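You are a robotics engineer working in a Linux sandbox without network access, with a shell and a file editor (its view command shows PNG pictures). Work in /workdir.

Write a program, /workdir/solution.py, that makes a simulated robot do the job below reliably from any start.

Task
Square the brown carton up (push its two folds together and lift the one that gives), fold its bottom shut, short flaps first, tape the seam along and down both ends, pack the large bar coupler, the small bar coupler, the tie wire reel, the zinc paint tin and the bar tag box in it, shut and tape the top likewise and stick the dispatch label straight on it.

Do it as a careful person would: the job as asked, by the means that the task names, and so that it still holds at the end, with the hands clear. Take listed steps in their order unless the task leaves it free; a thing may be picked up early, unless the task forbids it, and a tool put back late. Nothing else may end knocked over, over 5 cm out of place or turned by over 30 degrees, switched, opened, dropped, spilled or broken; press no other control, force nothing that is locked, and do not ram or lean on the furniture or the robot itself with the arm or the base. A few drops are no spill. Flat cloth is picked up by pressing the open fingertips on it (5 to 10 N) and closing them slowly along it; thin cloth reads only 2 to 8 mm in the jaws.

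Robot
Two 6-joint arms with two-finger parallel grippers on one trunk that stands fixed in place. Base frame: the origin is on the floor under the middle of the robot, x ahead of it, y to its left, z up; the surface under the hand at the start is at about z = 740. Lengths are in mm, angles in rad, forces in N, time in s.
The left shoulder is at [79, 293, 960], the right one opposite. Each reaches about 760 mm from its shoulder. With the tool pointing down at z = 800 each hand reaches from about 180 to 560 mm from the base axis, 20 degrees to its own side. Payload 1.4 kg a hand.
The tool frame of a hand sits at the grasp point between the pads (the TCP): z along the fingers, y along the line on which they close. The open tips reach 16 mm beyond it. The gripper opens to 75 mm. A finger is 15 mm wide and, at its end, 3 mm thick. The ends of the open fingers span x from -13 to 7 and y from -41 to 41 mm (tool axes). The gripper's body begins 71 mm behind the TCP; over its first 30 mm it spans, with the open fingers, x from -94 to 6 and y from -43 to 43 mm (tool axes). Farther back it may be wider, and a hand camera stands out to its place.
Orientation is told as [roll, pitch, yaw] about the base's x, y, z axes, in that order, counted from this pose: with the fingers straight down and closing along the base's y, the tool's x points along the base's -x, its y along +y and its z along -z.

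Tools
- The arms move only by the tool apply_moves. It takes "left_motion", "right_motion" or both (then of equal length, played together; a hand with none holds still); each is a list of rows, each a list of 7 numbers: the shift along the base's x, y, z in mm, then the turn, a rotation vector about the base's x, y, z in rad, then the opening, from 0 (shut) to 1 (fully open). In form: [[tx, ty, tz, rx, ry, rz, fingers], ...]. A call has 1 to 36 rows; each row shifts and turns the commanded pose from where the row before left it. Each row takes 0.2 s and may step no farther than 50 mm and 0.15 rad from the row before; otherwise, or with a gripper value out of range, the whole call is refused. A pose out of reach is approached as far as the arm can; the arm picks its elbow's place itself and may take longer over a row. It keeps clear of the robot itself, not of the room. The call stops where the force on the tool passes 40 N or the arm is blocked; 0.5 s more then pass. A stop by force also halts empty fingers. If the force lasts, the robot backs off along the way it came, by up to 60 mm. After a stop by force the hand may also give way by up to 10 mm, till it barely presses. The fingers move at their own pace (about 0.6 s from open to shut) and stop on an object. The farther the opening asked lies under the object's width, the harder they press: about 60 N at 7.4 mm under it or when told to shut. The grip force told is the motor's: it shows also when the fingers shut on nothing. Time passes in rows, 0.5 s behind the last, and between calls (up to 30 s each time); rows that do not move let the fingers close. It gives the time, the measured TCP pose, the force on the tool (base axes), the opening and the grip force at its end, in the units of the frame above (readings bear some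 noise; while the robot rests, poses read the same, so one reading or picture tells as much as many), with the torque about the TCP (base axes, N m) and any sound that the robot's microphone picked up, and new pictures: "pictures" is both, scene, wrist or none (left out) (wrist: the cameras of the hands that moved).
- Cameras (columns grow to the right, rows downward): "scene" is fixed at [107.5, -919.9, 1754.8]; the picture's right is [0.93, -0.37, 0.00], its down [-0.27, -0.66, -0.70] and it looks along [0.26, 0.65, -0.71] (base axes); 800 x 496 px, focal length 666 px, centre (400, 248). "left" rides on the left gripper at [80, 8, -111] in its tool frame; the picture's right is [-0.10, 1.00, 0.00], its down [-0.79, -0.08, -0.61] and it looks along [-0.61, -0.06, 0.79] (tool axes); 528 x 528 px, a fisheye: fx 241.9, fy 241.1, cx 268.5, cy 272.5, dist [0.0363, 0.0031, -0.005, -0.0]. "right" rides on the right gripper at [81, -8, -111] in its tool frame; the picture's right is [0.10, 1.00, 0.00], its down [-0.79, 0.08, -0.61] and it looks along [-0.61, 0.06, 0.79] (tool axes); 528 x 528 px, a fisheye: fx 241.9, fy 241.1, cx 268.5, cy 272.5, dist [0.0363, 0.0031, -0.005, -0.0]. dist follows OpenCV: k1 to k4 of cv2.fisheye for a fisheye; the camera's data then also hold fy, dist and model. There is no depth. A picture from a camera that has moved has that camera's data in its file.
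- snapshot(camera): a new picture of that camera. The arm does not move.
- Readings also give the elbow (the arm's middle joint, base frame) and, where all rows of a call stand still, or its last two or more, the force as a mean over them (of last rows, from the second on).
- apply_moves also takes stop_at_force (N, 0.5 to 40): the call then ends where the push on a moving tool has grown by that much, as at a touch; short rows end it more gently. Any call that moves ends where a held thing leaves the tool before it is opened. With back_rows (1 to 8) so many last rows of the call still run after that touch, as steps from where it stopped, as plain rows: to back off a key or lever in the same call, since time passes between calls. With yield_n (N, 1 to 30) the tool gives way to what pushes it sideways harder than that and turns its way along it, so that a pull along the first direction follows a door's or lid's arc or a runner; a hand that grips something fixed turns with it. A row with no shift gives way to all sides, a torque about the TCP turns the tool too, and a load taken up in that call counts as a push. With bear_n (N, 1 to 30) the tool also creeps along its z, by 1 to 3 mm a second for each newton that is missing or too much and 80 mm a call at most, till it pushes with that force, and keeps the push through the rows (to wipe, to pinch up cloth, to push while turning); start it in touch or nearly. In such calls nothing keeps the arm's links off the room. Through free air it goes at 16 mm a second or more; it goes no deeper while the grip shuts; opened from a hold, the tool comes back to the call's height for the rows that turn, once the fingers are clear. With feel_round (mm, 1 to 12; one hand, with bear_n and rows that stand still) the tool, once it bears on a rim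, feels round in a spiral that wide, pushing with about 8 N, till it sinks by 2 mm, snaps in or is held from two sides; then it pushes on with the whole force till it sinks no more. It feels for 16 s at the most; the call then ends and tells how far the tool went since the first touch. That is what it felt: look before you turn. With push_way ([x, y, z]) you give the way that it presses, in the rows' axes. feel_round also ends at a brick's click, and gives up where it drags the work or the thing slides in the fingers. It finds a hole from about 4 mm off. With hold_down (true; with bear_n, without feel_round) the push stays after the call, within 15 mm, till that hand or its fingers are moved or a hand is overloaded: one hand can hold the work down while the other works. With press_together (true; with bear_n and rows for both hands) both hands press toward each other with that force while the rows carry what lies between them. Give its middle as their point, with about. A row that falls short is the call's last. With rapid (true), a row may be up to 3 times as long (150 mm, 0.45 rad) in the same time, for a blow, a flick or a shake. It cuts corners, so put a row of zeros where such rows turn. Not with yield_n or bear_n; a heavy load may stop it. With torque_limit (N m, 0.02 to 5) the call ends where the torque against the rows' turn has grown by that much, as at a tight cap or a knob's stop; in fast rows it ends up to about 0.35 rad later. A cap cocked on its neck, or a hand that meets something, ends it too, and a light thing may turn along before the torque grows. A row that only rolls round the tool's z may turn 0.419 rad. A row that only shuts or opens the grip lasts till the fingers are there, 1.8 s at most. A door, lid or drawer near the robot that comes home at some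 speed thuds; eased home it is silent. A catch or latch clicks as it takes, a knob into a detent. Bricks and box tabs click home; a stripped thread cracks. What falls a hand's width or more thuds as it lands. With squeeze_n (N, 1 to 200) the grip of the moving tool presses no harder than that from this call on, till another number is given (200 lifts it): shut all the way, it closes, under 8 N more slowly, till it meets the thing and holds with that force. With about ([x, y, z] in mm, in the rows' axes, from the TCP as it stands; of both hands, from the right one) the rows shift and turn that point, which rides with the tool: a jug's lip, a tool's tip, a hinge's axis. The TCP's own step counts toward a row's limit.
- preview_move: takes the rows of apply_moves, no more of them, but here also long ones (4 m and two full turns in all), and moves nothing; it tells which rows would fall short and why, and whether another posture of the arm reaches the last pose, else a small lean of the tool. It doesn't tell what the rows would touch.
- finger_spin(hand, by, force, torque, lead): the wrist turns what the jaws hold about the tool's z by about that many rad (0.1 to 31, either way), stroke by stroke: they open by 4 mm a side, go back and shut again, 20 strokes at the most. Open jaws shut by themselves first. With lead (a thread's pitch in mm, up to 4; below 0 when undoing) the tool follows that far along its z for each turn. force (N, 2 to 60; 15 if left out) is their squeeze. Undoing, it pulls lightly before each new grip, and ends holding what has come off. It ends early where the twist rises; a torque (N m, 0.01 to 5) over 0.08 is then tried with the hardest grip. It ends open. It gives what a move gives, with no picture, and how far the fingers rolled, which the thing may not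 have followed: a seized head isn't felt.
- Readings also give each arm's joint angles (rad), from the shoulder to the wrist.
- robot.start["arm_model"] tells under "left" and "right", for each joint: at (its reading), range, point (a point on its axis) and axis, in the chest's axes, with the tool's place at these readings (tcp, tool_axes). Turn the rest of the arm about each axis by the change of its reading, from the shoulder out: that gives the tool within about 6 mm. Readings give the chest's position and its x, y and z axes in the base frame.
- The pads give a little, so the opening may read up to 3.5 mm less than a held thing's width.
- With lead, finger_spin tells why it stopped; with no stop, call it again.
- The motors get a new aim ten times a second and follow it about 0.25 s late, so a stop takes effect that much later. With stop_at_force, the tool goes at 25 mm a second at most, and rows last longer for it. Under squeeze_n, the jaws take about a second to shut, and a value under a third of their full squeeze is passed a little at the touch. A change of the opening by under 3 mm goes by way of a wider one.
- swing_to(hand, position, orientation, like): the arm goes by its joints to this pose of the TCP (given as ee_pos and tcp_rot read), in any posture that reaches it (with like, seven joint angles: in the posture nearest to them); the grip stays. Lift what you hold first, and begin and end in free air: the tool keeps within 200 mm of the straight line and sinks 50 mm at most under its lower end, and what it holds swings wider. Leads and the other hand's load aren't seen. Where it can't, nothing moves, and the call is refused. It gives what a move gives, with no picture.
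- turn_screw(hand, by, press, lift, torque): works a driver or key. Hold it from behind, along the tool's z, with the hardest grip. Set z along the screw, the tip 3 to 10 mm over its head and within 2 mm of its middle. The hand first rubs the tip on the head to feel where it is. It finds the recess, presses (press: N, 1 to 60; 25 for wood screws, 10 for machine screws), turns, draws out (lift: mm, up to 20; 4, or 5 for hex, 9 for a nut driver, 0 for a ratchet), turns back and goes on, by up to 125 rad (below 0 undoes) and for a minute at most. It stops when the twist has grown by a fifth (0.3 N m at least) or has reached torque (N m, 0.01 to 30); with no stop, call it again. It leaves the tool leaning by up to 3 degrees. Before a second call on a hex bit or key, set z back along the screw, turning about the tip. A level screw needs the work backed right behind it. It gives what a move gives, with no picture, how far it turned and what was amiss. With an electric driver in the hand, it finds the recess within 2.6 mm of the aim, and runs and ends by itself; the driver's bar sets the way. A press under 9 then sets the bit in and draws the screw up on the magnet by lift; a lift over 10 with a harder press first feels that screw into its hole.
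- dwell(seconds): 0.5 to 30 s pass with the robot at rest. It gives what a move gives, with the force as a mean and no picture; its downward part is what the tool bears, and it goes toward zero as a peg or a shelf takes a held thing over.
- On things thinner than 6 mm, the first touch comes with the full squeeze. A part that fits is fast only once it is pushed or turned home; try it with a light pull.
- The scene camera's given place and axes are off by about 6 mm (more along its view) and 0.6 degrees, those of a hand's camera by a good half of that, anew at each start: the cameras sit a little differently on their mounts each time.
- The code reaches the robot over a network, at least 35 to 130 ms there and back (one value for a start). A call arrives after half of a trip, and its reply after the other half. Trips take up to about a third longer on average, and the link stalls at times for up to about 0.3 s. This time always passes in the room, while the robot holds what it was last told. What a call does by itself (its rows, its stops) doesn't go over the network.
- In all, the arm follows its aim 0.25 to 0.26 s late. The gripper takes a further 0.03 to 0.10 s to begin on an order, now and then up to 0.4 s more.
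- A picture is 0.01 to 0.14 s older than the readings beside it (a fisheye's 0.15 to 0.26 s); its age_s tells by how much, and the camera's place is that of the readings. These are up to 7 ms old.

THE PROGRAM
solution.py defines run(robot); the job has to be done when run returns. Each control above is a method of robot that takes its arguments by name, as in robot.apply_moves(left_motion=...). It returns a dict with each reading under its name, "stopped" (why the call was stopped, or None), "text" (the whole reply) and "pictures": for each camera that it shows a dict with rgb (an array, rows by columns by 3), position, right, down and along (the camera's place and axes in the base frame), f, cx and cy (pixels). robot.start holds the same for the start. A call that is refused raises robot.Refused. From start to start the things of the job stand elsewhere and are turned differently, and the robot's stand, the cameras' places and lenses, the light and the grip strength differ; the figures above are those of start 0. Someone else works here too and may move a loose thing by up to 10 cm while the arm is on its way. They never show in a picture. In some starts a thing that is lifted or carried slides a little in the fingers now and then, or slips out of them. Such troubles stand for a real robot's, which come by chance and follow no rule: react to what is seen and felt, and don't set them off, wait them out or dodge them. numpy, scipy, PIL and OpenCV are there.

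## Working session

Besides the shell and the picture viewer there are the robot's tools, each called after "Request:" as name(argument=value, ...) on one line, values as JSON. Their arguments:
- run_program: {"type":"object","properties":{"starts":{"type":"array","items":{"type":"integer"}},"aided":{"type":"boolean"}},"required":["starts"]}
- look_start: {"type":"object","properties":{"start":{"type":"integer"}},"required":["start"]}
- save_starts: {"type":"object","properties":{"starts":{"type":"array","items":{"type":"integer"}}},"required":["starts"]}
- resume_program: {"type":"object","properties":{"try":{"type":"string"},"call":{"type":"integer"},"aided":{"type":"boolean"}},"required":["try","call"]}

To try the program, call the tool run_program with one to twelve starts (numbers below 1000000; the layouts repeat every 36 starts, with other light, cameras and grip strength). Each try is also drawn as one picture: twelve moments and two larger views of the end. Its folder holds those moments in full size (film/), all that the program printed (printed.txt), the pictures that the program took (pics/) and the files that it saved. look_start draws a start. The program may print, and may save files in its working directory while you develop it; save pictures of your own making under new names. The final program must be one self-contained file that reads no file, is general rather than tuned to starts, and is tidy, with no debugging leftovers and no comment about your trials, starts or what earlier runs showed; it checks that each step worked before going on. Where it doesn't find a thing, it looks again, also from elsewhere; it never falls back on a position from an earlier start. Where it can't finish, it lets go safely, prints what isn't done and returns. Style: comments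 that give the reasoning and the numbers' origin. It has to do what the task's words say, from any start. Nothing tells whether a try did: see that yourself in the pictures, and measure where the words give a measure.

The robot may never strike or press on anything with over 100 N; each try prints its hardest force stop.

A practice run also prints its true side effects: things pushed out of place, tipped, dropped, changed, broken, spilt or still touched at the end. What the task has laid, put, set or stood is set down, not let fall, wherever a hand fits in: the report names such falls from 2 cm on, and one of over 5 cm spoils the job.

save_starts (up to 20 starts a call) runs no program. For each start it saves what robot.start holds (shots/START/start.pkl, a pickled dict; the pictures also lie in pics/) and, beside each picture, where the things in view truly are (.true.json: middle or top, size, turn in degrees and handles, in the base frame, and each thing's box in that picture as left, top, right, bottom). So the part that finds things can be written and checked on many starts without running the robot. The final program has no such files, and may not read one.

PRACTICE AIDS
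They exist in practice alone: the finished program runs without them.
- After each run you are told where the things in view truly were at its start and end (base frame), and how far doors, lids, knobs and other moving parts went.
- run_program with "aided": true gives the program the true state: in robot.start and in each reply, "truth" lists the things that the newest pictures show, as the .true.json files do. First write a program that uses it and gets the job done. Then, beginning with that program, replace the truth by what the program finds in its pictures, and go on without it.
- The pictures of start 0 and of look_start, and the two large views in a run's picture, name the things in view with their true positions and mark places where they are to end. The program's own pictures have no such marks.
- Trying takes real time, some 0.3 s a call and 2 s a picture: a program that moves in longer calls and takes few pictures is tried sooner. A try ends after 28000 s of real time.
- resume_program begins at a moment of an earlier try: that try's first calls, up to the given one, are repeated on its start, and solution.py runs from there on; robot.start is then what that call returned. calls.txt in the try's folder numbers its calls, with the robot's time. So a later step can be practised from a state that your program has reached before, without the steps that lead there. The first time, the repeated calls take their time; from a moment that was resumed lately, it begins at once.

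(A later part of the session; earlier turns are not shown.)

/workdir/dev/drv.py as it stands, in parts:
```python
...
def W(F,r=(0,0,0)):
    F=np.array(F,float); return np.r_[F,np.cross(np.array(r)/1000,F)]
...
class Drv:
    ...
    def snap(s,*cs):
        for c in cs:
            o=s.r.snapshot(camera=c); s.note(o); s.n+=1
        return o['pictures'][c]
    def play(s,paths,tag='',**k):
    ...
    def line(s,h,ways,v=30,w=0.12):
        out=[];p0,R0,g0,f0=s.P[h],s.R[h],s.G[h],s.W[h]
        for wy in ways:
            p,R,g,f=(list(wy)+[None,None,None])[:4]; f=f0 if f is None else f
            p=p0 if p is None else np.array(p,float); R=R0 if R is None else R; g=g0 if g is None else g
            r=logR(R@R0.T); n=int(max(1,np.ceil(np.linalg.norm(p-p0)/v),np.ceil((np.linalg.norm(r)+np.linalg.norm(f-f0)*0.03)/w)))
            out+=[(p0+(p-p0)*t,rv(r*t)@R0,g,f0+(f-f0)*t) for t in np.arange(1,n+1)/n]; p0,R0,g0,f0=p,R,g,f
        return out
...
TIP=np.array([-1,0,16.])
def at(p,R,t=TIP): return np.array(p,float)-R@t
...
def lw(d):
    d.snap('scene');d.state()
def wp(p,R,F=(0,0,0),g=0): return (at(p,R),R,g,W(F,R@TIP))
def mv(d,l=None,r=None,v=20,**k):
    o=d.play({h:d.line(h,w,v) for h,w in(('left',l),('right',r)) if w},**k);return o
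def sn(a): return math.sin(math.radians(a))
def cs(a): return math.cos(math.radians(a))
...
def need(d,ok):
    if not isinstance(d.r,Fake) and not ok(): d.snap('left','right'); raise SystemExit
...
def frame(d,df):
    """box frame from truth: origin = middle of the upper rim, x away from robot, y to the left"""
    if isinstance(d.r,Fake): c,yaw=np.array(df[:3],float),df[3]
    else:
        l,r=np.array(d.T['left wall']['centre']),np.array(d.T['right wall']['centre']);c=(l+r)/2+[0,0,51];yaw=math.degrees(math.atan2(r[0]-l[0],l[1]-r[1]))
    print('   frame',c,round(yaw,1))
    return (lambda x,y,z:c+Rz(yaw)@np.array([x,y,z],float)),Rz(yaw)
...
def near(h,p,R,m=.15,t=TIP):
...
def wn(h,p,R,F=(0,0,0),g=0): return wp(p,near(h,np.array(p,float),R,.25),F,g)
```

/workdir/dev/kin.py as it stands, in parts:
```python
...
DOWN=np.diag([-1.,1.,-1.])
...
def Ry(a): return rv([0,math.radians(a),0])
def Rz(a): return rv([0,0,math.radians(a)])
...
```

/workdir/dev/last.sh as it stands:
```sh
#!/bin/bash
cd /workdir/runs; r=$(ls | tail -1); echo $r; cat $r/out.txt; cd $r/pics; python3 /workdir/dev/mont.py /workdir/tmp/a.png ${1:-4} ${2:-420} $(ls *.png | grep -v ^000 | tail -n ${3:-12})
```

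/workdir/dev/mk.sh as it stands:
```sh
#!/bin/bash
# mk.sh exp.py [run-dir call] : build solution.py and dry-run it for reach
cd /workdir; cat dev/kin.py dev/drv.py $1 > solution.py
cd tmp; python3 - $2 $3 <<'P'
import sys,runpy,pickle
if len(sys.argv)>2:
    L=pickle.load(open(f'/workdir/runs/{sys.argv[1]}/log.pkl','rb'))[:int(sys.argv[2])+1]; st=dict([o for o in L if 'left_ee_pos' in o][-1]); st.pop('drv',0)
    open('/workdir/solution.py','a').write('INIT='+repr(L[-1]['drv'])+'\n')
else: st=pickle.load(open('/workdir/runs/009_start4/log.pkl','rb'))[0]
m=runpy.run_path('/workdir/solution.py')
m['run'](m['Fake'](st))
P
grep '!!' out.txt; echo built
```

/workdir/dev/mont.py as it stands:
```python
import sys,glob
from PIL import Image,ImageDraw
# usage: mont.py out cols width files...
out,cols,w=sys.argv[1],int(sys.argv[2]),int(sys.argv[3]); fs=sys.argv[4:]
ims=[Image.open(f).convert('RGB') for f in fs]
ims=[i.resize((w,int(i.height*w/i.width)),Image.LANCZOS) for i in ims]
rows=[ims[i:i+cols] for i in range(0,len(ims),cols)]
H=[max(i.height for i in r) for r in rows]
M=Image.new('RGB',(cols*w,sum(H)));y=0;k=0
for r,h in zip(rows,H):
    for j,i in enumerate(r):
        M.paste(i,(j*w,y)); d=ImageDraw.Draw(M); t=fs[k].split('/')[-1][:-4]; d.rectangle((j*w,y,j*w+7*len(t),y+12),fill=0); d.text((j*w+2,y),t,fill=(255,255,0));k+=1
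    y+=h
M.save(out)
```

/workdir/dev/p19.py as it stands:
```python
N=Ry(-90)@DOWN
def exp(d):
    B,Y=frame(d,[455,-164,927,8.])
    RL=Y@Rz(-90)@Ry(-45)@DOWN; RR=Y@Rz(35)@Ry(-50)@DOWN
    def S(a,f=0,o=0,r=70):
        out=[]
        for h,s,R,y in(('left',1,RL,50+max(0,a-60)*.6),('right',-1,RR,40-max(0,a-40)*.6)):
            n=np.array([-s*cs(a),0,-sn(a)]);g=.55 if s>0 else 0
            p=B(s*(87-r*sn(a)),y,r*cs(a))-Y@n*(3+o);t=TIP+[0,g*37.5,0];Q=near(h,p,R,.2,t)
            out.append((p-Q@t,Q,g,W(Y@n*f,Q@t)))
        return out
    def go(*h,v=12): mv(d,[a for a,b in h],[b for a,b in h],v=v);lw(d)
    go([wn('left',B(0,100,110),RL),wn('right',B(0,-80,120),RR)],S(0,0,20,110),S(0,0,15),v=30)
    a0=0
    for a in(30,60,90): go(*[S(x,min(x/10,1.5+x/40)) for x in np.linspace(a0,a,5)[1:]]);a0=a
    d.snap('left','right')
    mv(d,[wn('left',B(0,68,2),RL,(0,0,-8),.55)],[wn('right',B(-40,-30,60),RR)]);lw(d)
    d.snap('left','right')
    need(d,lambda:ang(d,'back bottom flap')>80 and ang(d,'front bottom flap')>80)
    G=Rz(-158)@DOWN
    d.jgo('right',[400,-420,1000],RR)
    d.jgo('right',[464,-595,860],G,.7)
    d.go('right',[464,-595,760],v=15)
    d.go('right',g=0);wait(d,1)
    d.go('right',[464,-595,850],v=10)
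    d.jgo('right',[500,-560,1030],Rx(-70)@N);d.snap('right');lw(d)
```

```bash
cd /workdir; bash dev/last.sh 6 290 12
```

```text
038_start4
   frame [ 455. -164.  927.] 8.0
99  l tip 534,-103,999 e 2,1,4 -0,-0,0 F -1,1,-0 gap 41.1
99  r tip 345,-139,1001 e -1,0,3 0,-0,0 F 1,-1,2
      carton [368.0, -173.0, 876.0] -82.0 90 bbf=-1 fbf=-1 lbf=105 rbf=105 btf=2? ftf=1 ltf=0? rtf=-0? bw=92.3 lw=87.7 rw=87.7
101  l tip 501,-105,987 e 18,5,-2 -0,-3,1 F 2,2,-1 gap 41.7
101  r tip 386,-133,989 e -9,-2,0 0,2,0 F -5,-1,2
      carton [368.0, -174.0, 876.0] -80.0 90 bbf=10 fbf=22 lbf=102 rbf=102 btf=2? ftf=0 ltf=0? rtf=-0? bw=92.3 lw=87.7 rw=87.7
103  l tip 495,-107,983 e 38,7,18 -2,-8,3 F 8,1,5 gap 41.7
103  r tip 411,-131,969 e -12,9,4 2,2,2 F -6,1,4
      carton [366.0, -174.0, 876.0] -80.0 90 bbf=13 fbf=52 lbf=102 rbf=102 btf=2? ftf=2 ltf=0? rtf=-0? bw=92.3 lw=87.7 rw=87.7
105  l tip 469,-93,938 e 25,4,8 -1,-5,2 F 3,0,6 gap 41.4
105  r tip 428,-152,929 e -8,4,-1 1,1,1 F 1,1,4
      carton [338.0, -197.0, 876.0] -74.0 90 bbf=3 fbf=88 lbf=96 rbf=96 btf=2? ftf=4 ltf=0? rtf=-0? bw=92.2 lw=87.8 rw=87.8
109  l tip 455,-85,921 e 9,11,-8 3,-1,2 F -0,3,7 gap 41.1
109  r tip 419,-201,984 e -1,-2,-3 0,0,-0 F -0,-0,-2
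      carton [335.0, -218.0, 876.0] -73.0 90 bbf=2 fbf=45 lbf=102 rbf=96 btf=-2 ftf=5? ltf=0 rtf=-0? bw=90.0 lw=90.0 rw=90.0
ABORT
```

View /workdir/tmp/a.png

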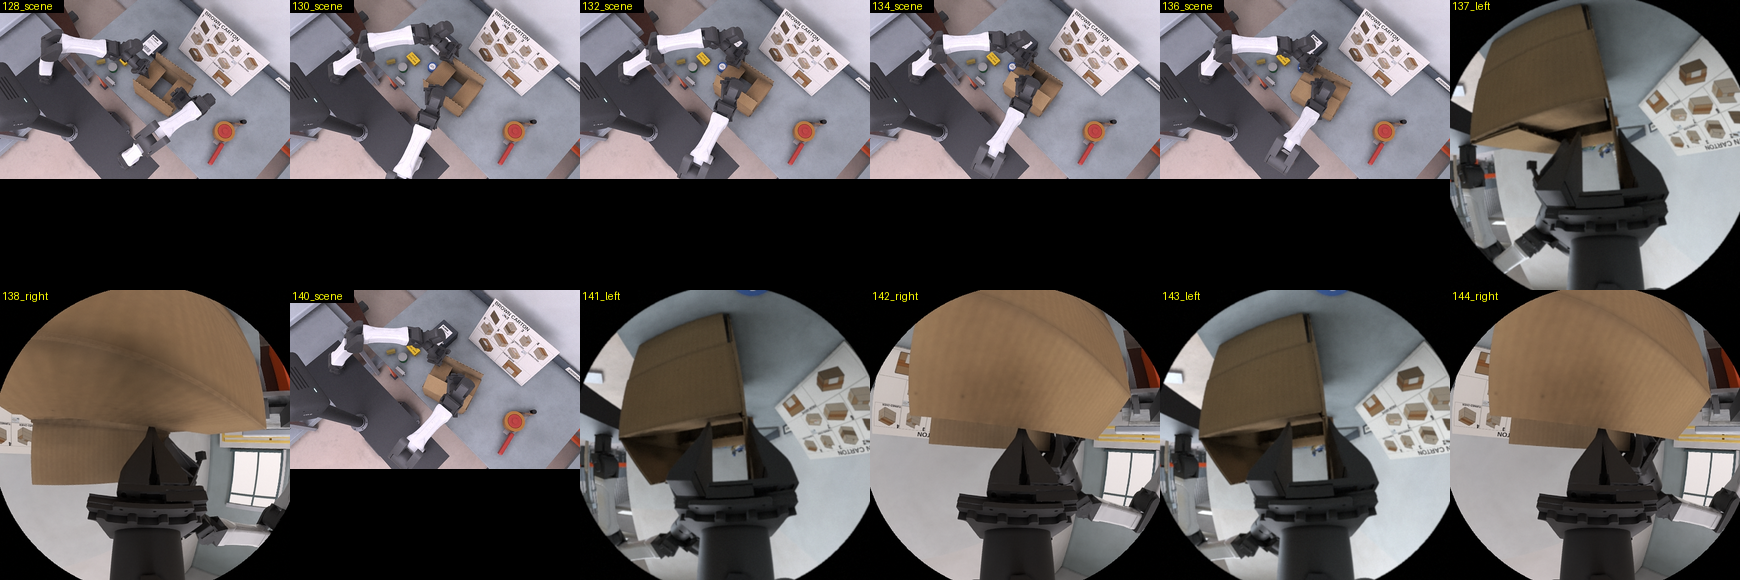

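```bash
cd /workdir
sed -i 's/min(x\/10,1.5+x\/40)/min(4+x\/15,6)/; s/def S(a,f=0,o=0,r=70)/def S(a,f=0,o=0,r=74)/; s/S(0,0,15),v=30)/S(0,0,15),v=30);go(S(0,0,3),S(0,1),S(1,2),S(2,3),S(3,4))/' dev/p19.py; bash dev/mk.sh dev/p19.py 036_start4 98
```

```text
built
```

Request:
resume_program(try="036_start4", call=98, aided=true)

```text
start 4: the program ran to its end; ended at 130 s after 18 calls; force stops 0; side effects: wk carton back bottom is still touched; picture: runs/039_start4/film.png
truly, at the start (base frame, mm): brown carton middle [460.0, -145.0, 742.0], turned -90.0 degrees; large bar coupler middle [297.0, 89.0, 756.0], turned -177.0 degrees; brown carton inside top [415.0, -145.0, 828.0], turned -90.0 degrees; small bar coupler middle [340.0, 220.0, 753.0], turned -120.0 degrees; tie wire reel middle [488.0, 22.0, 755.0], turned 95.0 degrees; zinc paint tin middle [362.0, 138.0, 760.0], turned 86.0 degrees; bar tag box middle [444.0, 137.0, 755.0], turned 88.0 degrees; dispatch label middle [605.0, 70.0, 815.0], turned -90.0 degrees; brown carton left bottom flap middle [370.0, -110.0, 749.0], turned to 0.0 degrees (shut 90.0, open 0.0); brown carton front bottom flap middle [366.0, -145.0, 742.0], turned to 0.0 degrees (shut 90.0, open 0.0); brown carton left wall middle [460.0, -110.0, 749.0], turned to 2.0 degrees (shut 90.0, open 0.0); label feeder middle [631.0, 70.0, 777.0], turned -90.0 degrees; brown carton back bottom flap middle [366.0, -315.0, 752.0], turned to 0.0 degrees (shut 90.0, open 0.0); brown carton left top flap middle [550.0, -110.0, 749.0], turned to 0.0 degrees (shut 90.0, open 0.0); brown carton back wall middle [460.0, -315.0, 752.0], turned to 178.0 degrees (shut 90.0, open 0.0); brown carton front top flap middle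 [554.0, -145.0, 742.0], turned to 0.0 degrees (shut 90.0, open 0.0)
truly, at the end (base frame, mm): brown carton middle [325.0, -211.0, 876.0], turned -74.0 degrees; large bar coupler middle [297.0, 89.0, 756.0], turned -177.0 degrees; small bar coupler middle [340.0, 220.0, 753.0], turned -120.0 degrees; tie wire reel middle [488.0, 22.0, 755.0], turned 95.0 degrees; zinc paint tin middle [362.0, 138.0, 760.0], turned 86.0 degrees; bar tag box middle [444.0, 137.0, 755.0], turned 88.0 degrees; dispatch label middle [605.0, 70.0, 815.0], turned -90.0 degrees; brown carton front bottom flap middle [355.0, -202.0, 958.0], turned to 45.0 degrees (shut 90.0, open 0.0); brown carton left bottom flap middle [388.0, -109.0, 918.0], turned to 96.4 degrees (shut 90.0, open 0.0); brown carton back bottom flap middle [481.0, -163.0, 969.0], turned to 15.1 degrees (shut 90.0, open 0.0); brown carton right bottom flap middle [429.0, -262.0, 919.0], turned to 96.2 degrees (shut 90.0, open 0.0); brown carton left wall middle [376.0, -68.0, 876.0], turned to 91.2 degrees (shut 90.0, open 0.0); brown carton back wall middle [491.0, -160.0, 876.0], turned to 88.8 degrees (shut 90.0, open 0.0); brown carton right wall middle [441.0, -303.0, 876.0], turned to 91.2 degrees (shut 90.0, open 0.0); brown carton left top flap middle [376.0, -68.0, 786.0], turned to 0.0 degrees (shut 90.0, open 0.0); brown carton back top flap middle [494.0, -159.0, 783.0], turned to -4.1 degrees (shut 90.0, open 0.0)
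truly, parts that move: brown carton left bottom flap turns from 90 (shut) to 0 (open) degrees: 0 at the start, 0 to 105.1 on the way, 96.4 at the end; brown carton front bottom flap turns from 90 (shut) to 0 (open) degrees: 0 at the start, -1.4 to 85.1 on the way, 45 at the end; brown carton left wall turns from 90 (shut) to 0 (open) degrees: 2 at the start, 2 to 91.2 on the way, 91.2 at the end; brown carton back bottom flap turns from 90 (shut) to 0 (open) degrees: 0 at the start, -1.4 to 36 on the way, 15.1 at the end; brown carton left top flap turns from 90 (shut) to 0 (open) degrees: 0 at the start, 0 to 0 on the way, 0 at the end; brown carton back wall turns from 90 (shut) to 0 (open) degrees: 178 at the start, 88.8 to 178 on the way, 88.8 at the end; brown carton front top flap turns from 90 (shut) to 0 (open) degrees: 0 at the start, 0 to 3.1 on the way, 3.1 at the end; brown carton right bottom flap turns from 90 (shut) to 0 (open) degrees: 105.4 at the start, 96.2 to 105.4 on the way, 96.2 at the end
```

```bash
cd /workdir; bash dev/last.sh 6 290 12
```

```text
039_start4
   frame [ 455. -164.  927.] 8.0
99  l tip 533,-103,1004 e 1,1,5 -0,-0,0 F -0,1,-0 gap 41.1
99  r tip 345,-140,1004 e -0,-1,3 0,0,0 F 0,-1,1
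      carton [368.0, -173.0, 876.0] -82.0 90 bbf=-1 fbf=-1 lbf=105 rbf=105 btf=2? ftf=1 ltf=0? rtf=-0? bw=92.3 lw=87.7 rw=87.7
101  l tip 505,-106,994 e -7,-0,-5 0,2,-1 F 3,0,0 gap 41.4
101  r tip 369,-138,1005 e 5,-2,3 0,-1,-0 F -3,-0,-1
      carton [367.0, -176.0, 877.0] -80.0 90 bbf=5 fbf=8 lbf=104 rbf=104 btf=2? ftf=1 ltf=0? rtf=-0? bw=92.3 lw=87.7 rw=87.7
103  l tip 488,-108,992 e 8,2,-1 -0,-1,1 F 8,0,4 gap 41.7
103  r tip 398,-134,993 e 0,-2,0 -0,-1,-0 F -4,-1,2
      carton [364.0, -177.0, 876.0] -80.0 90 bbf=15 fbf=32 lbf=103 rbf=103 btf=2? ftf=2 ltf=0? rtf=-0? bw=92.3 lw=87.7 rw=87.7
105  l tip 468,-112,977 e 15,2,10 -1,-3,1 F 8,1,9 gap 41.4
105  r tip 420,-131,969 e -7,8,2 1,1,1 F -5,0,6
      carton [362.0, -177.0, 876.0] -80.0 90 bbf=36 fbf=58 lbf=102 rbf=102 btf=2? ftf=3 ltf=0? rtf=-0? bw=92.3 lw=87.7 rw=87.7
107  l tip 452,-91,930 e 13,7,-0 1,-3,2 F 3,0,4 gap 41.4
107  r tip 430,-156,920 e -10,0,-10 0,3,1 F 0,1,2
      carton [325.0, -200.0, 876.0] -74.0 90 bbf=16 fbf=85 lbf=96 rbf=96 btf=-3? ftf=3 ltf=0 rtf=-0? bw=92.3 lw=87.7 rw=87.7
111  l tip 450,-88,927 e 4,8,-1 2,-1,1 F -2,2,7 gap 41.1
111  r tip 417,-200,984 e -2,-1,-3 0,0,0 F -0,0,-1
      carton [325.0, -211.0, 876.0] -74.0 90 bbf=15 fbf=45 lbf=96 rbf=96 btf=-3? ftf=3? ltf=0 rtf=-0? bw=88.8 lw=91.2 rw=91.2
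ABORT
```

View /workdir/tmp/a.png

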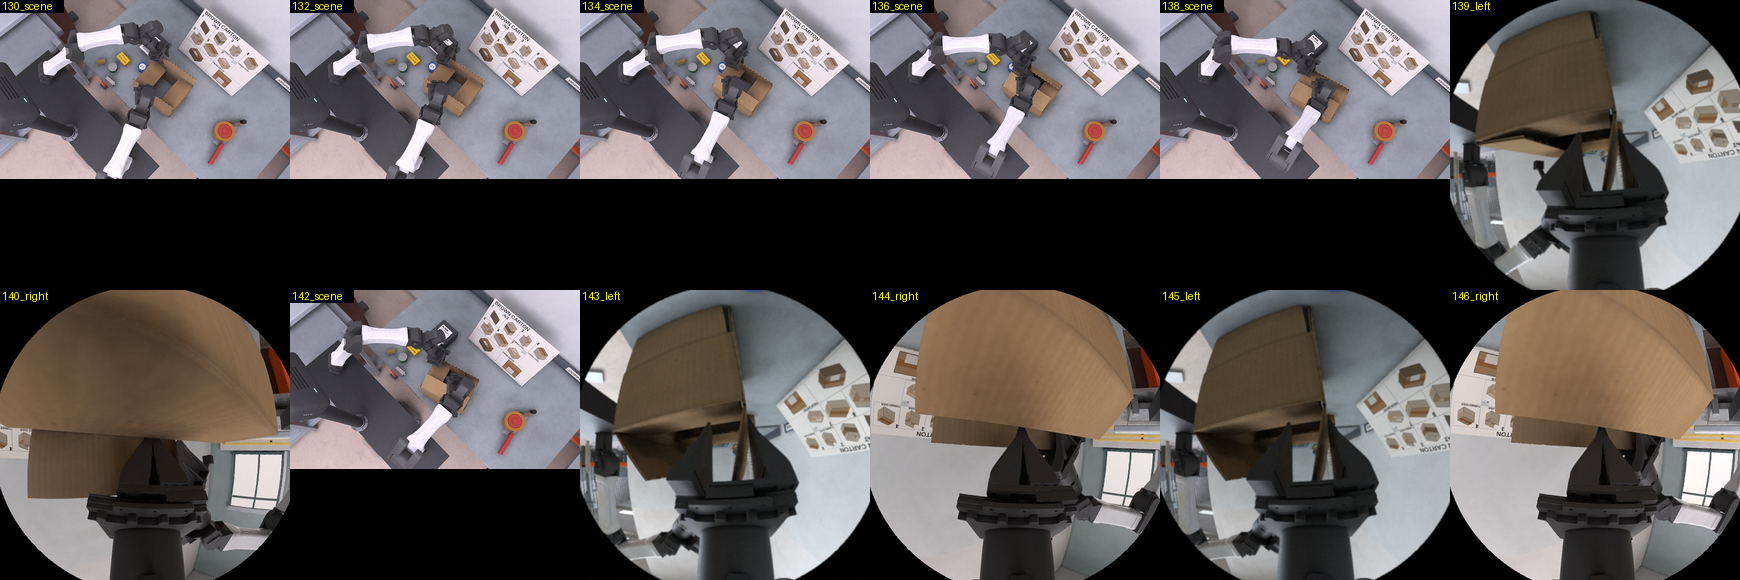

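```bash
cd /workdir
python3 - <<'E'
s=open('dev/p19.py').read()
i=s.index('    def S(');j=s.index("    d.snap('left','right')")
s=s[:i]+'''    def one(h,a,F,o=0,r=76):
        s,R,y=(1,RL,50+max(0,a-60)*.5) if h=='left' else (-1,RR,45-max(0,a-45)*.7)
        n=np.array([-s*cs(a),0,-sn(a)]);g=.55 if s>0 else 0
        p=B(s*(87-r*sn(a)),y,r*cs(a))-Y@n*(3+o);t=TIP+[0,g*37.5,0];Q=near(h,p,R,.2,t)
        return (p-Q@t,Q,g,W(Y@np.array(F),Q@t))
    f=lambda a:np.interp(a,[0,12,32,60,75,90],[1,4,6,7.5,6,5])
    def S(o,r=76): return one('left',0,(0,0,0),o,r),one('right',0,(0,0,0),o,r)
    def A(a): x=f(a)*cs(a);return one('left',x*2,(-x,0,0)),one('right',a,(x,0,-f(a)*sn(a)))
    def C(a): x=f(a)*cs(a)*1.2;return one('left',a,(-x,0,-f(a)*sn(a)*1.2)),one('right',90,(x*.6,0,-9))
    def go(*h,v=12): mv(d,[a for a,b in h],[b for a,b in h],v=v);lw(d)
    go([wn('left',B(0,100,110),RL),wn('right',B(0,-80,120),RR)],S(20,110),S(15),v=30)
    go(S(3),*[A(a) for a in(0,3,6,9,12,18,24,30,36,42)])
    go(*[A(a) for a in range(48,91,6)])
    go(*[C(a) for a in(0,3,6,9,12,18,24,30,36,42)])
    go(*[C(a) for a in range(48,67,6)])
    go(*[C(a) for a in range(72,91,6)])
'''+s[j:]
open('dev/p19.py','w').write(s)
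E
bash dev/mk.sh dev/p19.py 036_start4 98
```

```text
built
```

Request:
resume_program(try="036_start4", call=98, aided=true)

```text
start 4: the program ran to its end; ended at 135 s after 20 calls; force stops 0; side effects: wk carton left bottom is still touched; wk carton back bottom is still touched; picture: runs/040_start4/film.png
truly, at the start (base frame, mm): brown carton middle [460.0, -145.0, 742.0], turned -90.0 degrees; large bar coupler middle [297.0, 89.0, 756.0], turned -177.0 degrees; brown carton inside top [415.0, -145.0, 828.0], turned -90.0 degrees; small bar coupler middle [340.0, 220.0, 753.0], turned -120.0 degrees; tie wire reel middle [488.0, 22.0, 755.0], turned 95.0 degrees; zinc paint tin middle [362.0, 138.0, 760.0], turned 86.0 degrees; bar tag box middle [444.0, 137.0, 755.0], turned 88.0 degrees; dispatch label middle [605.0, 70.0, 815.0], turned -90.0 degrees; brown carton left bottom flap middle [370.0, -110.0, 749.0], turned to 0.0 degrees (shut 90.0, open 0.0); brown carton front bottom flap middle [366.0, -145.0, 742.0], turned to 0.0 degrees (shut 90.0, open 0.0); brown carton left wall middle [460.0, -110.0, 749.0], turned to 2.0 degrees (shut 90.0, open 0.0); label feeder middle [631.0, 70.0, 777.0], turned -90.0 degrees; brown carton back bottom flap middle [366.0, -315.0, 752.0], turned to 0.0 degrees (shut 90.0, open 0.0); brown carton left top flap middle [550.0, -110.0, 749.0], turned to 0.0 degrees (shut 90.0, open 0.0); brown carton back wall middle [460.0, -315.0, 752.0], turned to 178.0 degrees (shut 90.0, open 0.0); brown carton front top flap middle [554.0, -145.0, 742.0], turned to 0.0 degrees (shut 90.0, open 0.0)
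truly, at the end (base frame, mm): brown carton middle [293.0, -238.0, 876.0], turned -69.0 degrees; large bar coupler middle [297.0, 89.0, 756.0], turned -177.0 degrees; brown carton inside top [374.0, -207.0, 921.0], turned -69.0 degrees; small bar coupler middle [340.0, 220.0, 753.0], turned -120.0 degrees; tie wire reel middle [488.0, 22.0, 755.0], turned 95.0 degrees; zinc paint tin middle [362.0, 138.0, 760.0], turned 86.0 degrees; bar tag box middle [444.0, 137.0, 755.0], turned 88.0 degrees; dispatch label middle [605.0, 70.0, 815.0], turned -90.0 degrees; brown carton back bottom flap middle [457.0, -177.0, 970.0], turned to -1.5 degrees (shut 90.0, open 0.0); brown carton front bottom flap middle [323.0, -226.0, 956.0], turned to 48.2 degrees (shut 90.0, open 0.0); brown carton left bottom flap middle [346.0, -133.0, 912.0], turned to 104.5 degrees (shut 90.0, open 0.0); brown carton right bottom flap middle [403.0, -282.0, 919.0], turned to 96.1 degrees (shut 90.0, open 0.0); brown carton left wall middle [332.0, -94.0, 876.0], turned to 89.5 degrees (shut 90.0, open 0.0); brown carton back wall middle [456.0, -178.0, 876.0], turned to 90.5 degrees (shut 90.0, open 0.0); brown carton right wall middle [418.0, -322.0, 877.0], turned to 89.5 degrees (shut 90.0, open 0.0); brown carton left top flap middle [332.0, -94.0, 787.0], turned to 0.0 degrees (shut 90.0, open 0.0)
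truly, parts that move: brown carton left bottom flap turns from 90 (shut) to 0 (open) degrees: 0 at the start, 0 to 105.1 on the way, 104.5 at the end; brown carton front bottom flap turns from 90 (shut) to 0 (open) degrees: 0 at the start, -1.4 to 90.4 on the way, 48.2 at the end; brown carton left wall turns from 90 (shut) to 0 (open) degrees: 2 at the start, 2 to 92.1 on the way, 89.5 at the end; brown carton back bottom flap turns from 90 (shut) to 0 (open) degrees: 0 at the start, -1.5 to 10.3 on the way, -1.5 at the end; brown carton left top flap turns from 90 (shut) to 0 (open) degrees: 0 at the start, 0 to 0 on the way, 0 at the end; brown carton back wall turns from 90 (shut) to 0 (open) degrees: 178 at the start, 87.9 to 178 on the way, 90.5 at the end; brown carton front top flap turns from 90 (shut) to 0 (open) degrees: 0 at the start, 0 to 5.4 on the way, 5.4 at the end; brown carton right bottom flap turns from 90 (shut) to 0 (open) degrees: 105.4 at the start, 96.1 to 105.4 on the way, 96.1 at the end
```

```bash
cd /workdir; bash dev/last.sh 6 290 12
```

```text
040_start4
   frame [ 455. -164.  927.] 8.0
99  l tip 533,-104,1004 e 1,0,3 -0,-0,0 F -1,1,-1 gap 41.1
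99  r tip 345,-135,1006 e -0,-1,3 0,-0,0 F 0,-1,1
      carton [368.0, -173.0, 876.0] -82.0 90 bbf=-1 fbf=-1 lbf=105 rbf=105 btf=2? ftf=1 ltf=0? rtf=-0? bw=92.3 lw=87.7 rw=87.7
101  l tip 499,-107,998 e -5,0,-3 0,1,-0 F 4,0,1 gap 41.4
101  r tip 409,-127,985 e -1,-2,-0 -0,0,-0 F -5,0,3
      carton [368.0, -175.0, 876.0] -81.0 90 bbf=10 fbf=39 lbf=100 rbf=100 btf=2? ftf=1 ltf=0? rtf=-0? bw=92.3 lw=87.7 rw=87.7
103  l tip 517,-105,1001 e -0,1,-0 0,0,-0 F -2,2,-1 gap 41.1
103  r tip 439,-151,931 e -3,1,1 1,0,1 F -0,0,4
      carton [369.0, -193.0, 876.0] -80.0 90 bbf=2 fbf=90 lbf=96 rbf=96 btf=2? ftf=1 ltf=0? rtf=-0? bw=87.9 lw=92.1 rw=92.1
105  l tip 418,-106,946 e -45,5,-38 5,12,-2 F 0,0,1 gap 41.1
105  r tip 432,-164,905 e -10,-11,-24 -3,4,-2 F 1,1,3
      carton [304.0, -233.0, 876.0] -65.0 90 bbf=2 fbf=73 lbf=96 rbf=96 btf=-2? ftf=1? ltf=0 rtf=-0? bw=92.3 lw=87.7 rw=87.7
107  l tip 413,-100,935 e -31,11,-24 5,9,-0 F 2,0,7 gap 41.1
107  r tip 429,-166,903 e -12,-13,-26 -3,5,-2 F 2,1,3
      carton [302.0, -234.0, 876.0] -65.0 90 bbf=3 fbf=73 lbf=96 rbf=96 btf=-2? ftf=5 ltf=0 rtf=-0? bw=92.3 lw=87.7 rw=87.7
109  l tip 428,-95,931 e -8,6,1 1,2,1 F -2,1,10 gap 41.1
109  r tip 426,-166,902 e -15,-13,-27 -3,6,-2 F 3,0,3
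      carton [299.0, -235.0, 876.0] -65.0 90 bbf=-0 fbf=73 lbf=96 rbf=96 btf=-2? ftf=5 ltf=0 rtf=-0? bw=92.3 lw=87.7 rw=87.7
113  l tip 436,-88,919 e -9,8,-10 2,3,1 F -1,0,7 gap 41.1
113  r tip 418,-198,986 e -2,2,-1 -0,0,-0 F 0,0,-1
      carton [293.0, -238.0, 876.0] -69.0 90 bbf=-2 fbf=48 lbf=104 rbf=96 btf=-1 ftf=5? ltf=0 rtf=-0? bw=90.5 lw=89.5 rw=89.5
ABORT
```

View /workdir/tmp/a.png

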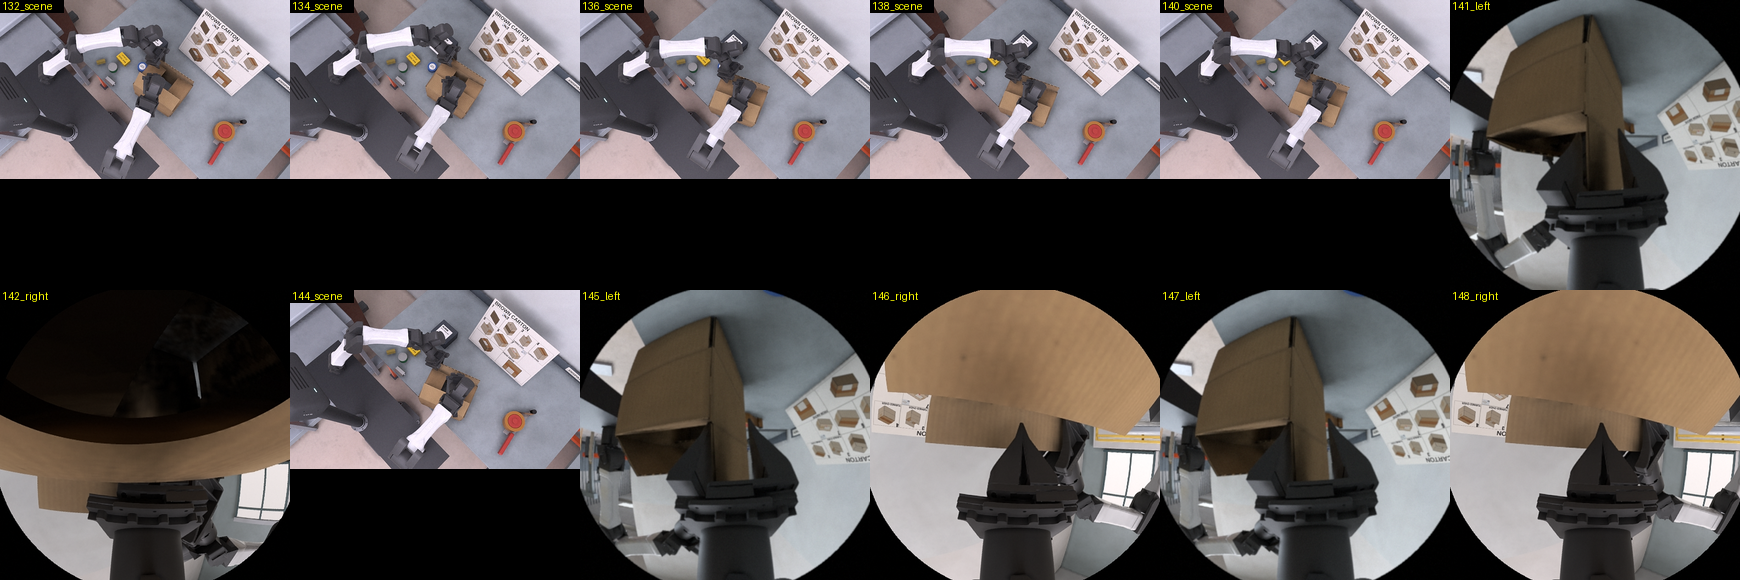

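```bash
cd /workdir; python3 - <<'E'
s=open('dev/p19.py').read()
i=s.index('    def A(');j=s.index("    d.snap('left','right')")
s=s[:i]+'''    def A(a):
        e=min(a+35,max(a,85));F=f(a)/cs(e-a)
        return one('left',a,(-F*cs(e),0,-F*sn(e)*1.15)),one('right',a,(F*cs(e),0,-F*sn(e)))
    def go(*h,v=12): mv(d,[a for a,b in h],[b for a,b in h],v=v);lw(d)
    go([wn('left',B(0,100,110),RL),wn('right',B(0,-80,120),RR)],S(20,110),S(15),v=30)
    go(S(3),*[A(a) for a in(0,3,6,9,12,16,20,24)])
    go(*[A(a) for a in range(28,49,4)])
    go(*[A(a) for a in range(52,69,4)])
    go(*[A(a) for a in range(72,91,6)])
'''+s[j:]
s=s.replace('r=76','r=72')
open('dev/p19.py','w').write(s)
E
bash dev/mk.sh dev/p19.py 036_start4 98
```

```text
built
```

Request:
resume_program(try="036_start4", call=98, aided=true)

```text
start 4: the program ran to its end; ended at 131 s after 18 calls; force stops 0; side effects: wk carton left bottom is still touched; wk carton back bottom is still touched; wk carton front bottom is still touched; picture: runs/041_start4/film.png
truly, at the start (base frame, mm): brown carton middle [460.0, -145.0, 742.0], turned -90.0 degrees; large bar coupler middle [297.0, 89.0, 756.0], turned -177.0 degrees; brown carton inside top [415.0, -145.0, 828.0], turned -90.0 degrees; small bar coupler middle [340.0, 220.0, 753.0], turned -120.0 degrees; tie wire reel middle [488.0, 22.0, 755.0], turned 95.0 degrees; zinc paint tin middle [362.0, 138.0, 760.0], turned 86.0 degrees; bar tag box middle [444.0, 137.0, 755.0], turned 88.0 degrees; dispatch label middle [605.0, 70.0, 815.0], turned -90.0 degrees; brown carton left bottom flap middle [370.0, -110.0, 749.0], turned to 0.0 degrees (shut 90.0, open 0.0); brown carton front bottom flap middle [366.0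, -145.0, 742.0], turned to 0.0 degrees (shut 90.0, open 0.0); brown carton left wall middle [460.0, -110.0, 749.0], turned to 2.0 degrees (shut 90.0, open 0.0); label feeder middle [631.0, 70.0, 777.0], turned -90.0 degrees; brown carton back bottom flap middle [366.0, -315.0, 752.0], turned to 0.0 degrees (shut 90.0, open 0.0); brown carton left top flap middle [550.0, -110.0, 749.0], turned to 0.0 degrees (shut 90.0, open 0.0); brown carton back wall middle [460.0, -315.0, 752.0], turned to 178.0 degrees (shut 90.0, open 0.0); brown carton front top flap middle [554.0, -145.0, 742.0], turned to 0.0 degrees (shut 90.0, open 0.0)
truly, at the end (base frame, mm): brown carton middle [425.0, -245.0, 903.0], turned -44.0 degrees; large bar coupler middle [297.0, 89.0, 756.0], turned -177.0 degrees; brown carton inside top [489.0, -178.0, 933.0], turned -44.0 degrees; small bar coupler middle [340.0, 220.0, 753.0], turned -120.0 degrees; tie wire reel middle [488.0, 22.0, 755.0], turned 95.0 degrees; zinc paint tin middle [362.0, 138.0, 760.0], turned 86.0 degrees; bar tag box middle [444.0, 137.0, 755.0], turned 88.0 degrees; dispatch label middle [605.0, 70.0, 815.0], turned -90.0 degrees; brown carton front bottom flap middle [439.0, -231.0, 995.0], turned to 6.3 degrees (shut 90.0, open 0.0); brown carton left bottom flap middle [432.0, -127.0, 927.0], turned to 101.6 degrees (shut 90.0, open 0.0); brown carton back bottom flap middle [552.0, -122.0, 968.0], turned to 12.6 degrees (shut 90.0, open 0.0); brown carton left wall middle [398.0, -101.0, 889.0], turned to 87.7 degrees (shut 90.0, open 0.0); brown carton back wall middle [548.0, -126.0, 875.0], turned to 92.3 degrees (shut 90.0, open 0.0); brown carton right bottom flap middle [549.0, -234.0, 928.0], turned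 to 99.4 degrees (shut 90.0, open 0.0); brown carton front top flap middle [414.0, -256.0, 810.0], turned to -0.6 degrees (shut 90.0, open 0.0); brown carton left top flap middle [389.0, -112.0, 800.0], turned to 0.0 degrees (shut 90.0, open 0.0)
truly, parts that move: brown carton left bottom flap turns from 90 (shut) to 0 (open) degrees: 0 at the start, 0 to 105.1 on the way, 101.6 at the end; brown carton front bottom flap turns from 90 (shut) to 0 (open) degrees: 0 at the start, -1.4 to 17.9 on the way, 6.3 at the end; brown carton left wall turns from 90 (shut) to 0 (open) degrees: 2 at the start, 2 to 87.7 on the way, 87.7 at the end; brown carton back bottom flap turns from 90 (shut) to 0 (open) degrees: 0 at the start, -1.4 to 20.5 on the way, 12.6 at the end; brown carton left top flap turns from 90 (shut) to 0 (open) degrees: 0 at the start, 0 to 0 on the way, 0 at the end; brown carton back wall turns from 90 (shut) to 0 (open) degrees: 178 at the start, 92.3 to 178 on the way, 92.3 at the end; brown carton front top flap turns from 90 (shut) to 0 (open) degrees: 0 at the start, -10.9 to 1 on the way, -0.6 at the end; brown carton right bottom flap turns from 90 (shut) to 0 (open) degrees: 105.4 at the start, 99.4 to 105.4 on the way, 99.4 at the end
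```

```bash
cd /workdir; bash dev/last.sh 6 290 12
```

```text
041_start4
   frame [ 455. -164.  927.] 8.0
99  l tip 534,-103,1001 e 2,1,4 -0,-0,0 F -1,1,-0 gap 41.1
99  r tip 344,-134,1002 e -1,-0,3 1,-0,0 F 0,-1,1
      carton [368.0, -173.0, 876.0] -82.0 90 bbf=-1 fbf=-1 lbf=105 rbf=105 btf=2? ftf=1 ltf=0? rtf=-0? bw=92.3 lw=87.7 rw=87.7
101  l tip 496,-101,976 e 8,8,-17 2,0,1 F 2,2,2 gap 41.7
101  r tip 361,-140,962 e -26,-12,-31 -3,8,-0 F -4,-1,1
      carton [364.0, -175.0, 876.0] -80.0 90 bbf=10 fbf=9 lbf=104 rbf=104 btf=2? ftf=1 ltf=0? rtf=-0? bw=92.3 lw=87.7 rw=87.7
103  l tip 499,-96,958 e 35,15,-19 3,-5,4 F 10,-1,6 gap 42.0
103  r tip 360,-139,935 e -51,-12,-40 -4,14,1 F -8,-1,5
      carton [367.0, -175.0, 876.0] -80.0 90 bbf=10 fbf=15 lbf=104 rbf=104 btf=2? ftf=-0 ltf=0? rtf=-0? bw=92.3 lw=87.7 rw=87.7
105  l tip 503,-96,954 e 52,14,-3 1,-9,5 F 10,-1,7 gap 42.0
105  r tip 365,-137,926 e -61,1,-29 -1,14,3 F -12,-1,10
      carton [373.0, -173.0, 876.0] -80.0 90 bbf=14 fbf=18 lbf=104 rbf=104 btf=2? ftf=-4 ltf=0? rtf=-0? bw=92.3 lw=87.7 rw=87.7
107  l tip 511,-92,949 e 67,8,18 -1,-14,6 F 11,-0,4 gap 42.3
107  r tip 378,-136,920 e -57,15,-9 4,12,5 F -14,-3,14
      carton [387.0, -172.0, 875.0] -78.0 90 bbf=20 fbf=16 lbf=104 rbf=104 btf=2? ftf=-11 ltf=0? rtf=-0? bw=92.3 lw=87.7 rw=87.7
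111  l tip 480,-74,926 e 33,21,-3 4,-5,5 F 2,2,6 gap 41.4
111  r tip 400,-207,969 e -19,-7,-17 -1,5,-1 F -2,-2,-2
      carton [425.0, -245.0, 903.0] -44.0 99 bbf=13 fbf=6 lbf=102 rbf=99 btf=2? ftf=-1 ltf=0 rtf=-0? bw=92.3 lw=87.7 rw=87.7?
ABORT
```

View /workdir/tmp/a.png

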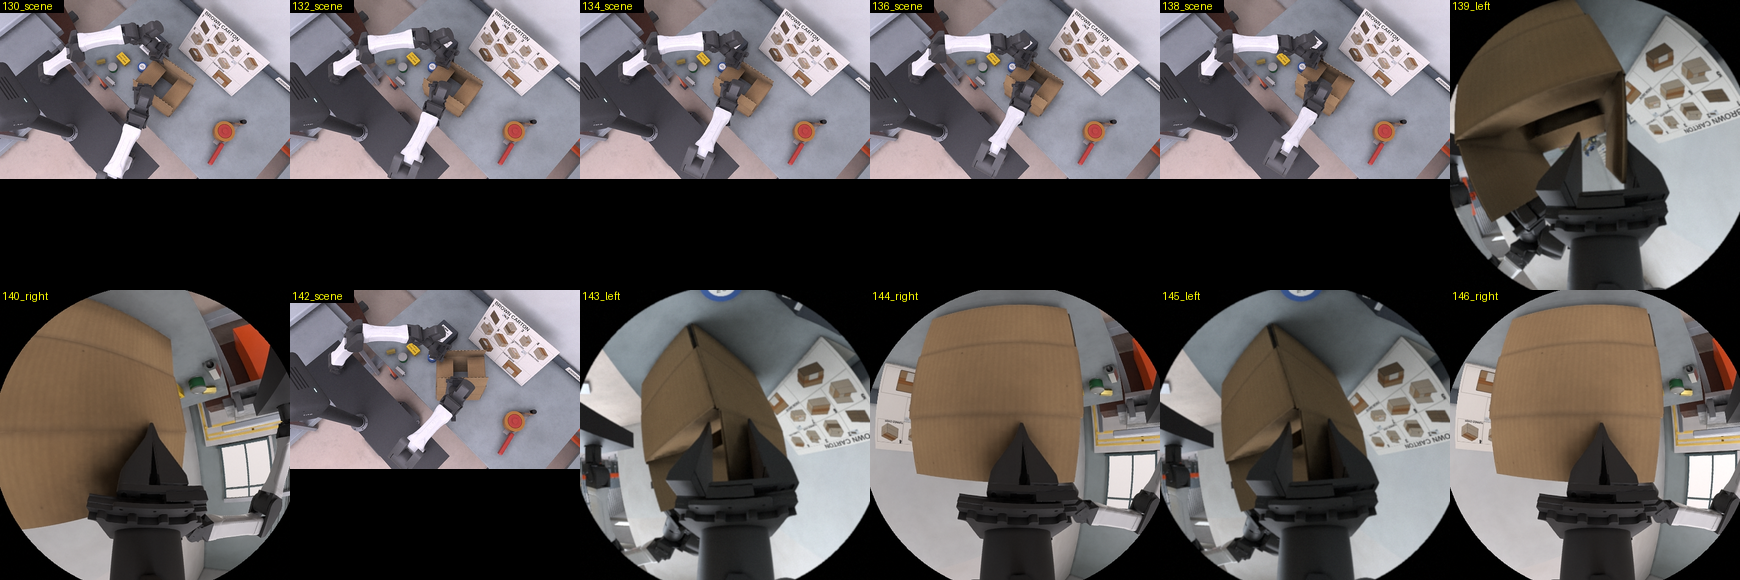

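```bash
cd /workdir
python3 - <<'E'
s=open('dev/p19.py').read()
j=s.index("    need(d,")
s='''N=Ry(-90)@DOWN
def exp(d):
    B,Y=frame(d,[455,-164,927,8.])
    def P(s,a,g,F=0,o=0,r=62):
        R=Y@Ry(-s*a)@Rz(-90)@Ry(-90+(12 if s>0 else 0))@DOWN; p=B(s*(87-r*sn(a)),92+o,r*cs(a))
        h=B(s*87,40,0)-at(p,R)
        return (at(p,R),R,g,W((0,0,-F),R@TIP)+np.r_[0,0,0,Y@[0,-s*min(a/60,1)*.5*(F>0),0]])
    def go(*w,v=12): mv(d,list(w),v=v);print('      T',d.o['left_ft_torque']);lw(d)
    d.play({'right':d.line('right',[wp(B(-20,-110,130),d.R['right']),wp(B(-20,-230,130),d.R['right'])]),'left':d.line('left',[wp(B(-20,150,62),d.R['left']),P(-1,0,.6,0,55)],20)})
    for s in(-1,1):
        go(P(s,0,.6,0,55),P(s,0,.6),P(s,0,.6),P(s,0,.6),P(s,0,0),P(s,0,0),P(s,0,0),P(s,0,0),v=20)
        a0=0
        for a in(30,60,70,80): go(*[P(s,x,0,5.5) for x in np.linspace(a0,a,5)]);a0=a
        go(P(s,65,0,3),P(s,45,0,0),P(s,45,.35),P(s,45,.35),P(s,45,.35),P(s,45,.35,0,55))
        B,Y=frame(d,[455,-164,927,8.])
    RL=Y@Rz(-90)@Ry(-45)@DOWN;RR=d.R['right']
    go(wn('left',B(0,140,90),RL,g=1),wn('left',B(0,75,80),RL,g=1),wn('left',B(0,75,55),RL,g=1),v=20)
    go(*[wn('left',B(0,75,2+68*cs(a)),RL,(0,0,-(a-45)/45*8),(87-68*sn(a))/37.5) for a in range(50,91,5)])
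    d.snap('left')
'''+s[j:]
open('dev/p20.py','w').write(s)
E
bash dev/mk.sh dev/p20.py 036_start4 98
```

```text
builtTraceback (most recent call last):
  File "<stdin>", line 7, in <module>
  File "/workdir/solution.py", line 166, in run
    try: exp(d)
         ~~~^^^
  File "/workdir/solution.py", line 215, in exp
    d.play({'right':d.line('right',[wp(B(-20,-110,130),d.R['right']),wp(B(-20,-230,130),d.R['right'])]),'left':d.line('left',[wp(B(-20,150,62),d.R['left']),P(-1,0,.6,0,55)],20)})
    ~~~~~~^^^^^^^^^^^^^^^^^^^^^^^^^^^^^^^^^^^^^^^^^^^^^^^^^^^^^^^^^^^^^^^^^^^^^^^^^^^^^^^^^^^^^^^^^^^^^^^^^^^^^^^^^^^^^^^^^^^^^^^^^^^^^^^^^^^^^^^^^^^^^^^^^^^^^^^^^^^^^^^^^^^^^^^^
  File "/workdir/solution.py", line 106, in play
    m=min(margin(h,*tocmd(h,p,R,w)) for p,R,g,w in paths[h])
  File "/workdir/solution.py", line 106, in <genexpr>
    m=min(margin(h,*tocmd(h,p,R,w)) for p,R,g,w in paths[h])
                    ~~~~~^^^^^^^^^
  File "/workdir/solution.py", line 82, in tocmd
    if q is None: raise ValueError(f'unreachable {h} {p}')
                  ^^^^^^^^^^^^^^^^^^^^^^^^^^^^^^^^^^^^^^^^
ValueError: unreachable right [ 459.1 -360.9 1064.9]
```

```bash
cd /workdir; python3 - <<'E'
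s=open('dev/p20.py').read()
s=s.replace("[wp(B(-20,-110,130),d.R['right']),wp(B(-20,-230,130),d.R['right'])]","[wn('right',B(-20,-160,60),Rz(65)@Ry(-50)@DOWN),wn('right',B(-20,-230,60),Rz(40)@Ry(-50)@DOWN)]")
open('dev/p20.py','w').write(s)
E
bash dev/mk.sh dev/p20.py 036_start4 98 2>&1 | tail -12
```

```text
built
```

Request:
resume_program(try="036_start4", call=98, aided=true)

```text
start 4: the program ran to its end; ended at 185 s after 40 calls; force stops 0; side effects: wk carton back bottom is still touched; wk carton front bottom is still touched; wk gun is still touched; picture: runs/042_start4/film.png
truly, at the start (base frame, mm): brown carton middle [460.0, -145.0, 742.0], turned -90.0 degrees; large bar coupler middle [297.0, 89.0, 756.0], turned -177.0 degrees; brown carton inside top [415.0, -145.0, 828.0], turned -90.0 degrees; small bar coupler middle [340.0, 220.0, 753.0], turned -120.0 degrees; tie wire reel middle [488.0, 22.0, 755.0], turned 95.0 degrees; zinc paint tin middle [362.0, 138.0, 760.0], turned 86.0 degrees; bar tag box middle [444.0, 137.0, 755.0], turned 88.0 degrees; dispatch label middle [605.0, 70.0, 815.0], turned -90.0 degrees; brown carton left bottom flap middle [370.0, -110.0, 749.0], turned to 0.0 degrees (shut 90.0, open 0.0); brown carton front bottom flap middle [366.0, -145.0, 742.0], turned to 0.0 degrees (shut 90.0, open 0.0); brown carton left wall middle [460.0, -110.0, 749.0], turned to 2.0 degrees (shut 90.0, open 0.0); label feeder middle [631.0, 70.0, 777.0], turned -90.0 degrees; brown carton back bottom flap middle [366.0, -315.0, 752.0], turned to 0.0 degrees (shut 90.0, open 0.0); brown carton left top flap middle [550.0, -110.0, 749.0], turned to 0.0 degrees (shut 90.0, open 0.0); brown carton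 back wall middle [460.0, -315.0, 752.0], turned to 178.0 degrees (shut 90.0, open 0.0); brown carton front top flap middle [554.0, -145.0, 742.0], turned to 0.0 degrees (shut 90.0, open 0.0)
truly, at the end (base frame, mm): brown carton middle [372.0, -178.0, 876.0], turned -81.0 degrees; large bar coupler middle [297.0, 89.0, 756.0], turned -177.0 degrees; brown carton inside top [458.0, -164.0, 921.0], turned -81.0 degrees; small bar coupler middle [340.0, 220.0, 753.0], turned -120.0 degrees; zinc paint tin middle [362.0, 138.0, 760.0], turned 86.0 degrees; bar tag box middle [444.0, 137.0, 755.0], turned 88.0 degrees; dispatch label middle [605.0, 70.0, 815.0], turned -90.0 degrees; brown carton left bottom flap middle [444.0, -90.0, 918.0], turned to 96.3 degrees (shut 90.0, open 0.0); red tape gun middle [488.0, -605.0, 973.0], turned -95.0 degrees; brown carton left wall middle [439.0, -47.0, 876.0], turned to 87.7 degrees (shut 90.0, open 0.0); brown carton front bottom flap middle [415.0, -171.0, 929.0], turned to 88.1 degrees (shut 90.0, open 0.0); brown carton back bottom flap middle [502.0, -164.0, 929.0], turned to 87.0 degrees (shut 90.0, open 0.0); brown carton back wall middle [544.0, -157.0, 876.0], turned to 92.3 degrees (shut 90.0, open 0.0); brown carton left top flap middle [439.0, -47.0, 787.0], turned to 0.0 degrees (shut 90.0, open 0.0); brown carton right bottom flap middle [472.0, -245.0, 919.0], turned to 96.2 degrees (shut 90.0, open 0.0); brown carton back top flap middle [543.0, -157.0, 783.0], turned to 1.5 degrees (shut 90.0, open 0.0)
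truly, parts that move: brown carton left bottom flap turns from 90 (shut) to 0 (open) degrees: 0 at the start, 0 to 105.1 on the way, 96.3 at the end; brown carton front bottom flap turns from 90 (shut) to 0 (open) degrees: 0 at the start, -1.4 to 88.1 on the way, 88.1 at the end; brown carton left wall turns from 90 (shut) to 0 (open) degrees: 2 at the start, 2 to 88.1 on the way, 87.7 at the end; brown carton back bottom flap turns from 90 (shut) to 0 (open) degrees: 0 at the start, -1.4 to 87 on the way, 87 at the end; brown carton left top flap turns from 90 (shut) to 0 (open) degrees: 0 at the start, 0 to 0 on the way, 0 at the end; brown carton back wall turns from 90 (shut) to 0 (open) degrees: 178 at the start, 91.9 to 178 on the way, 92.3 at the end; brown carton front top flap turns from 90 (shut) to 0 (open) degrees: 0 at the start, -0.1 to 2 on the way, 0.1 at the end; brown carton right bottom flap turns from 90 (shut) to 0 (open) degrees: 105.4 at the start, 96.2 to 105.4 on the way, 96.2 at the end
```

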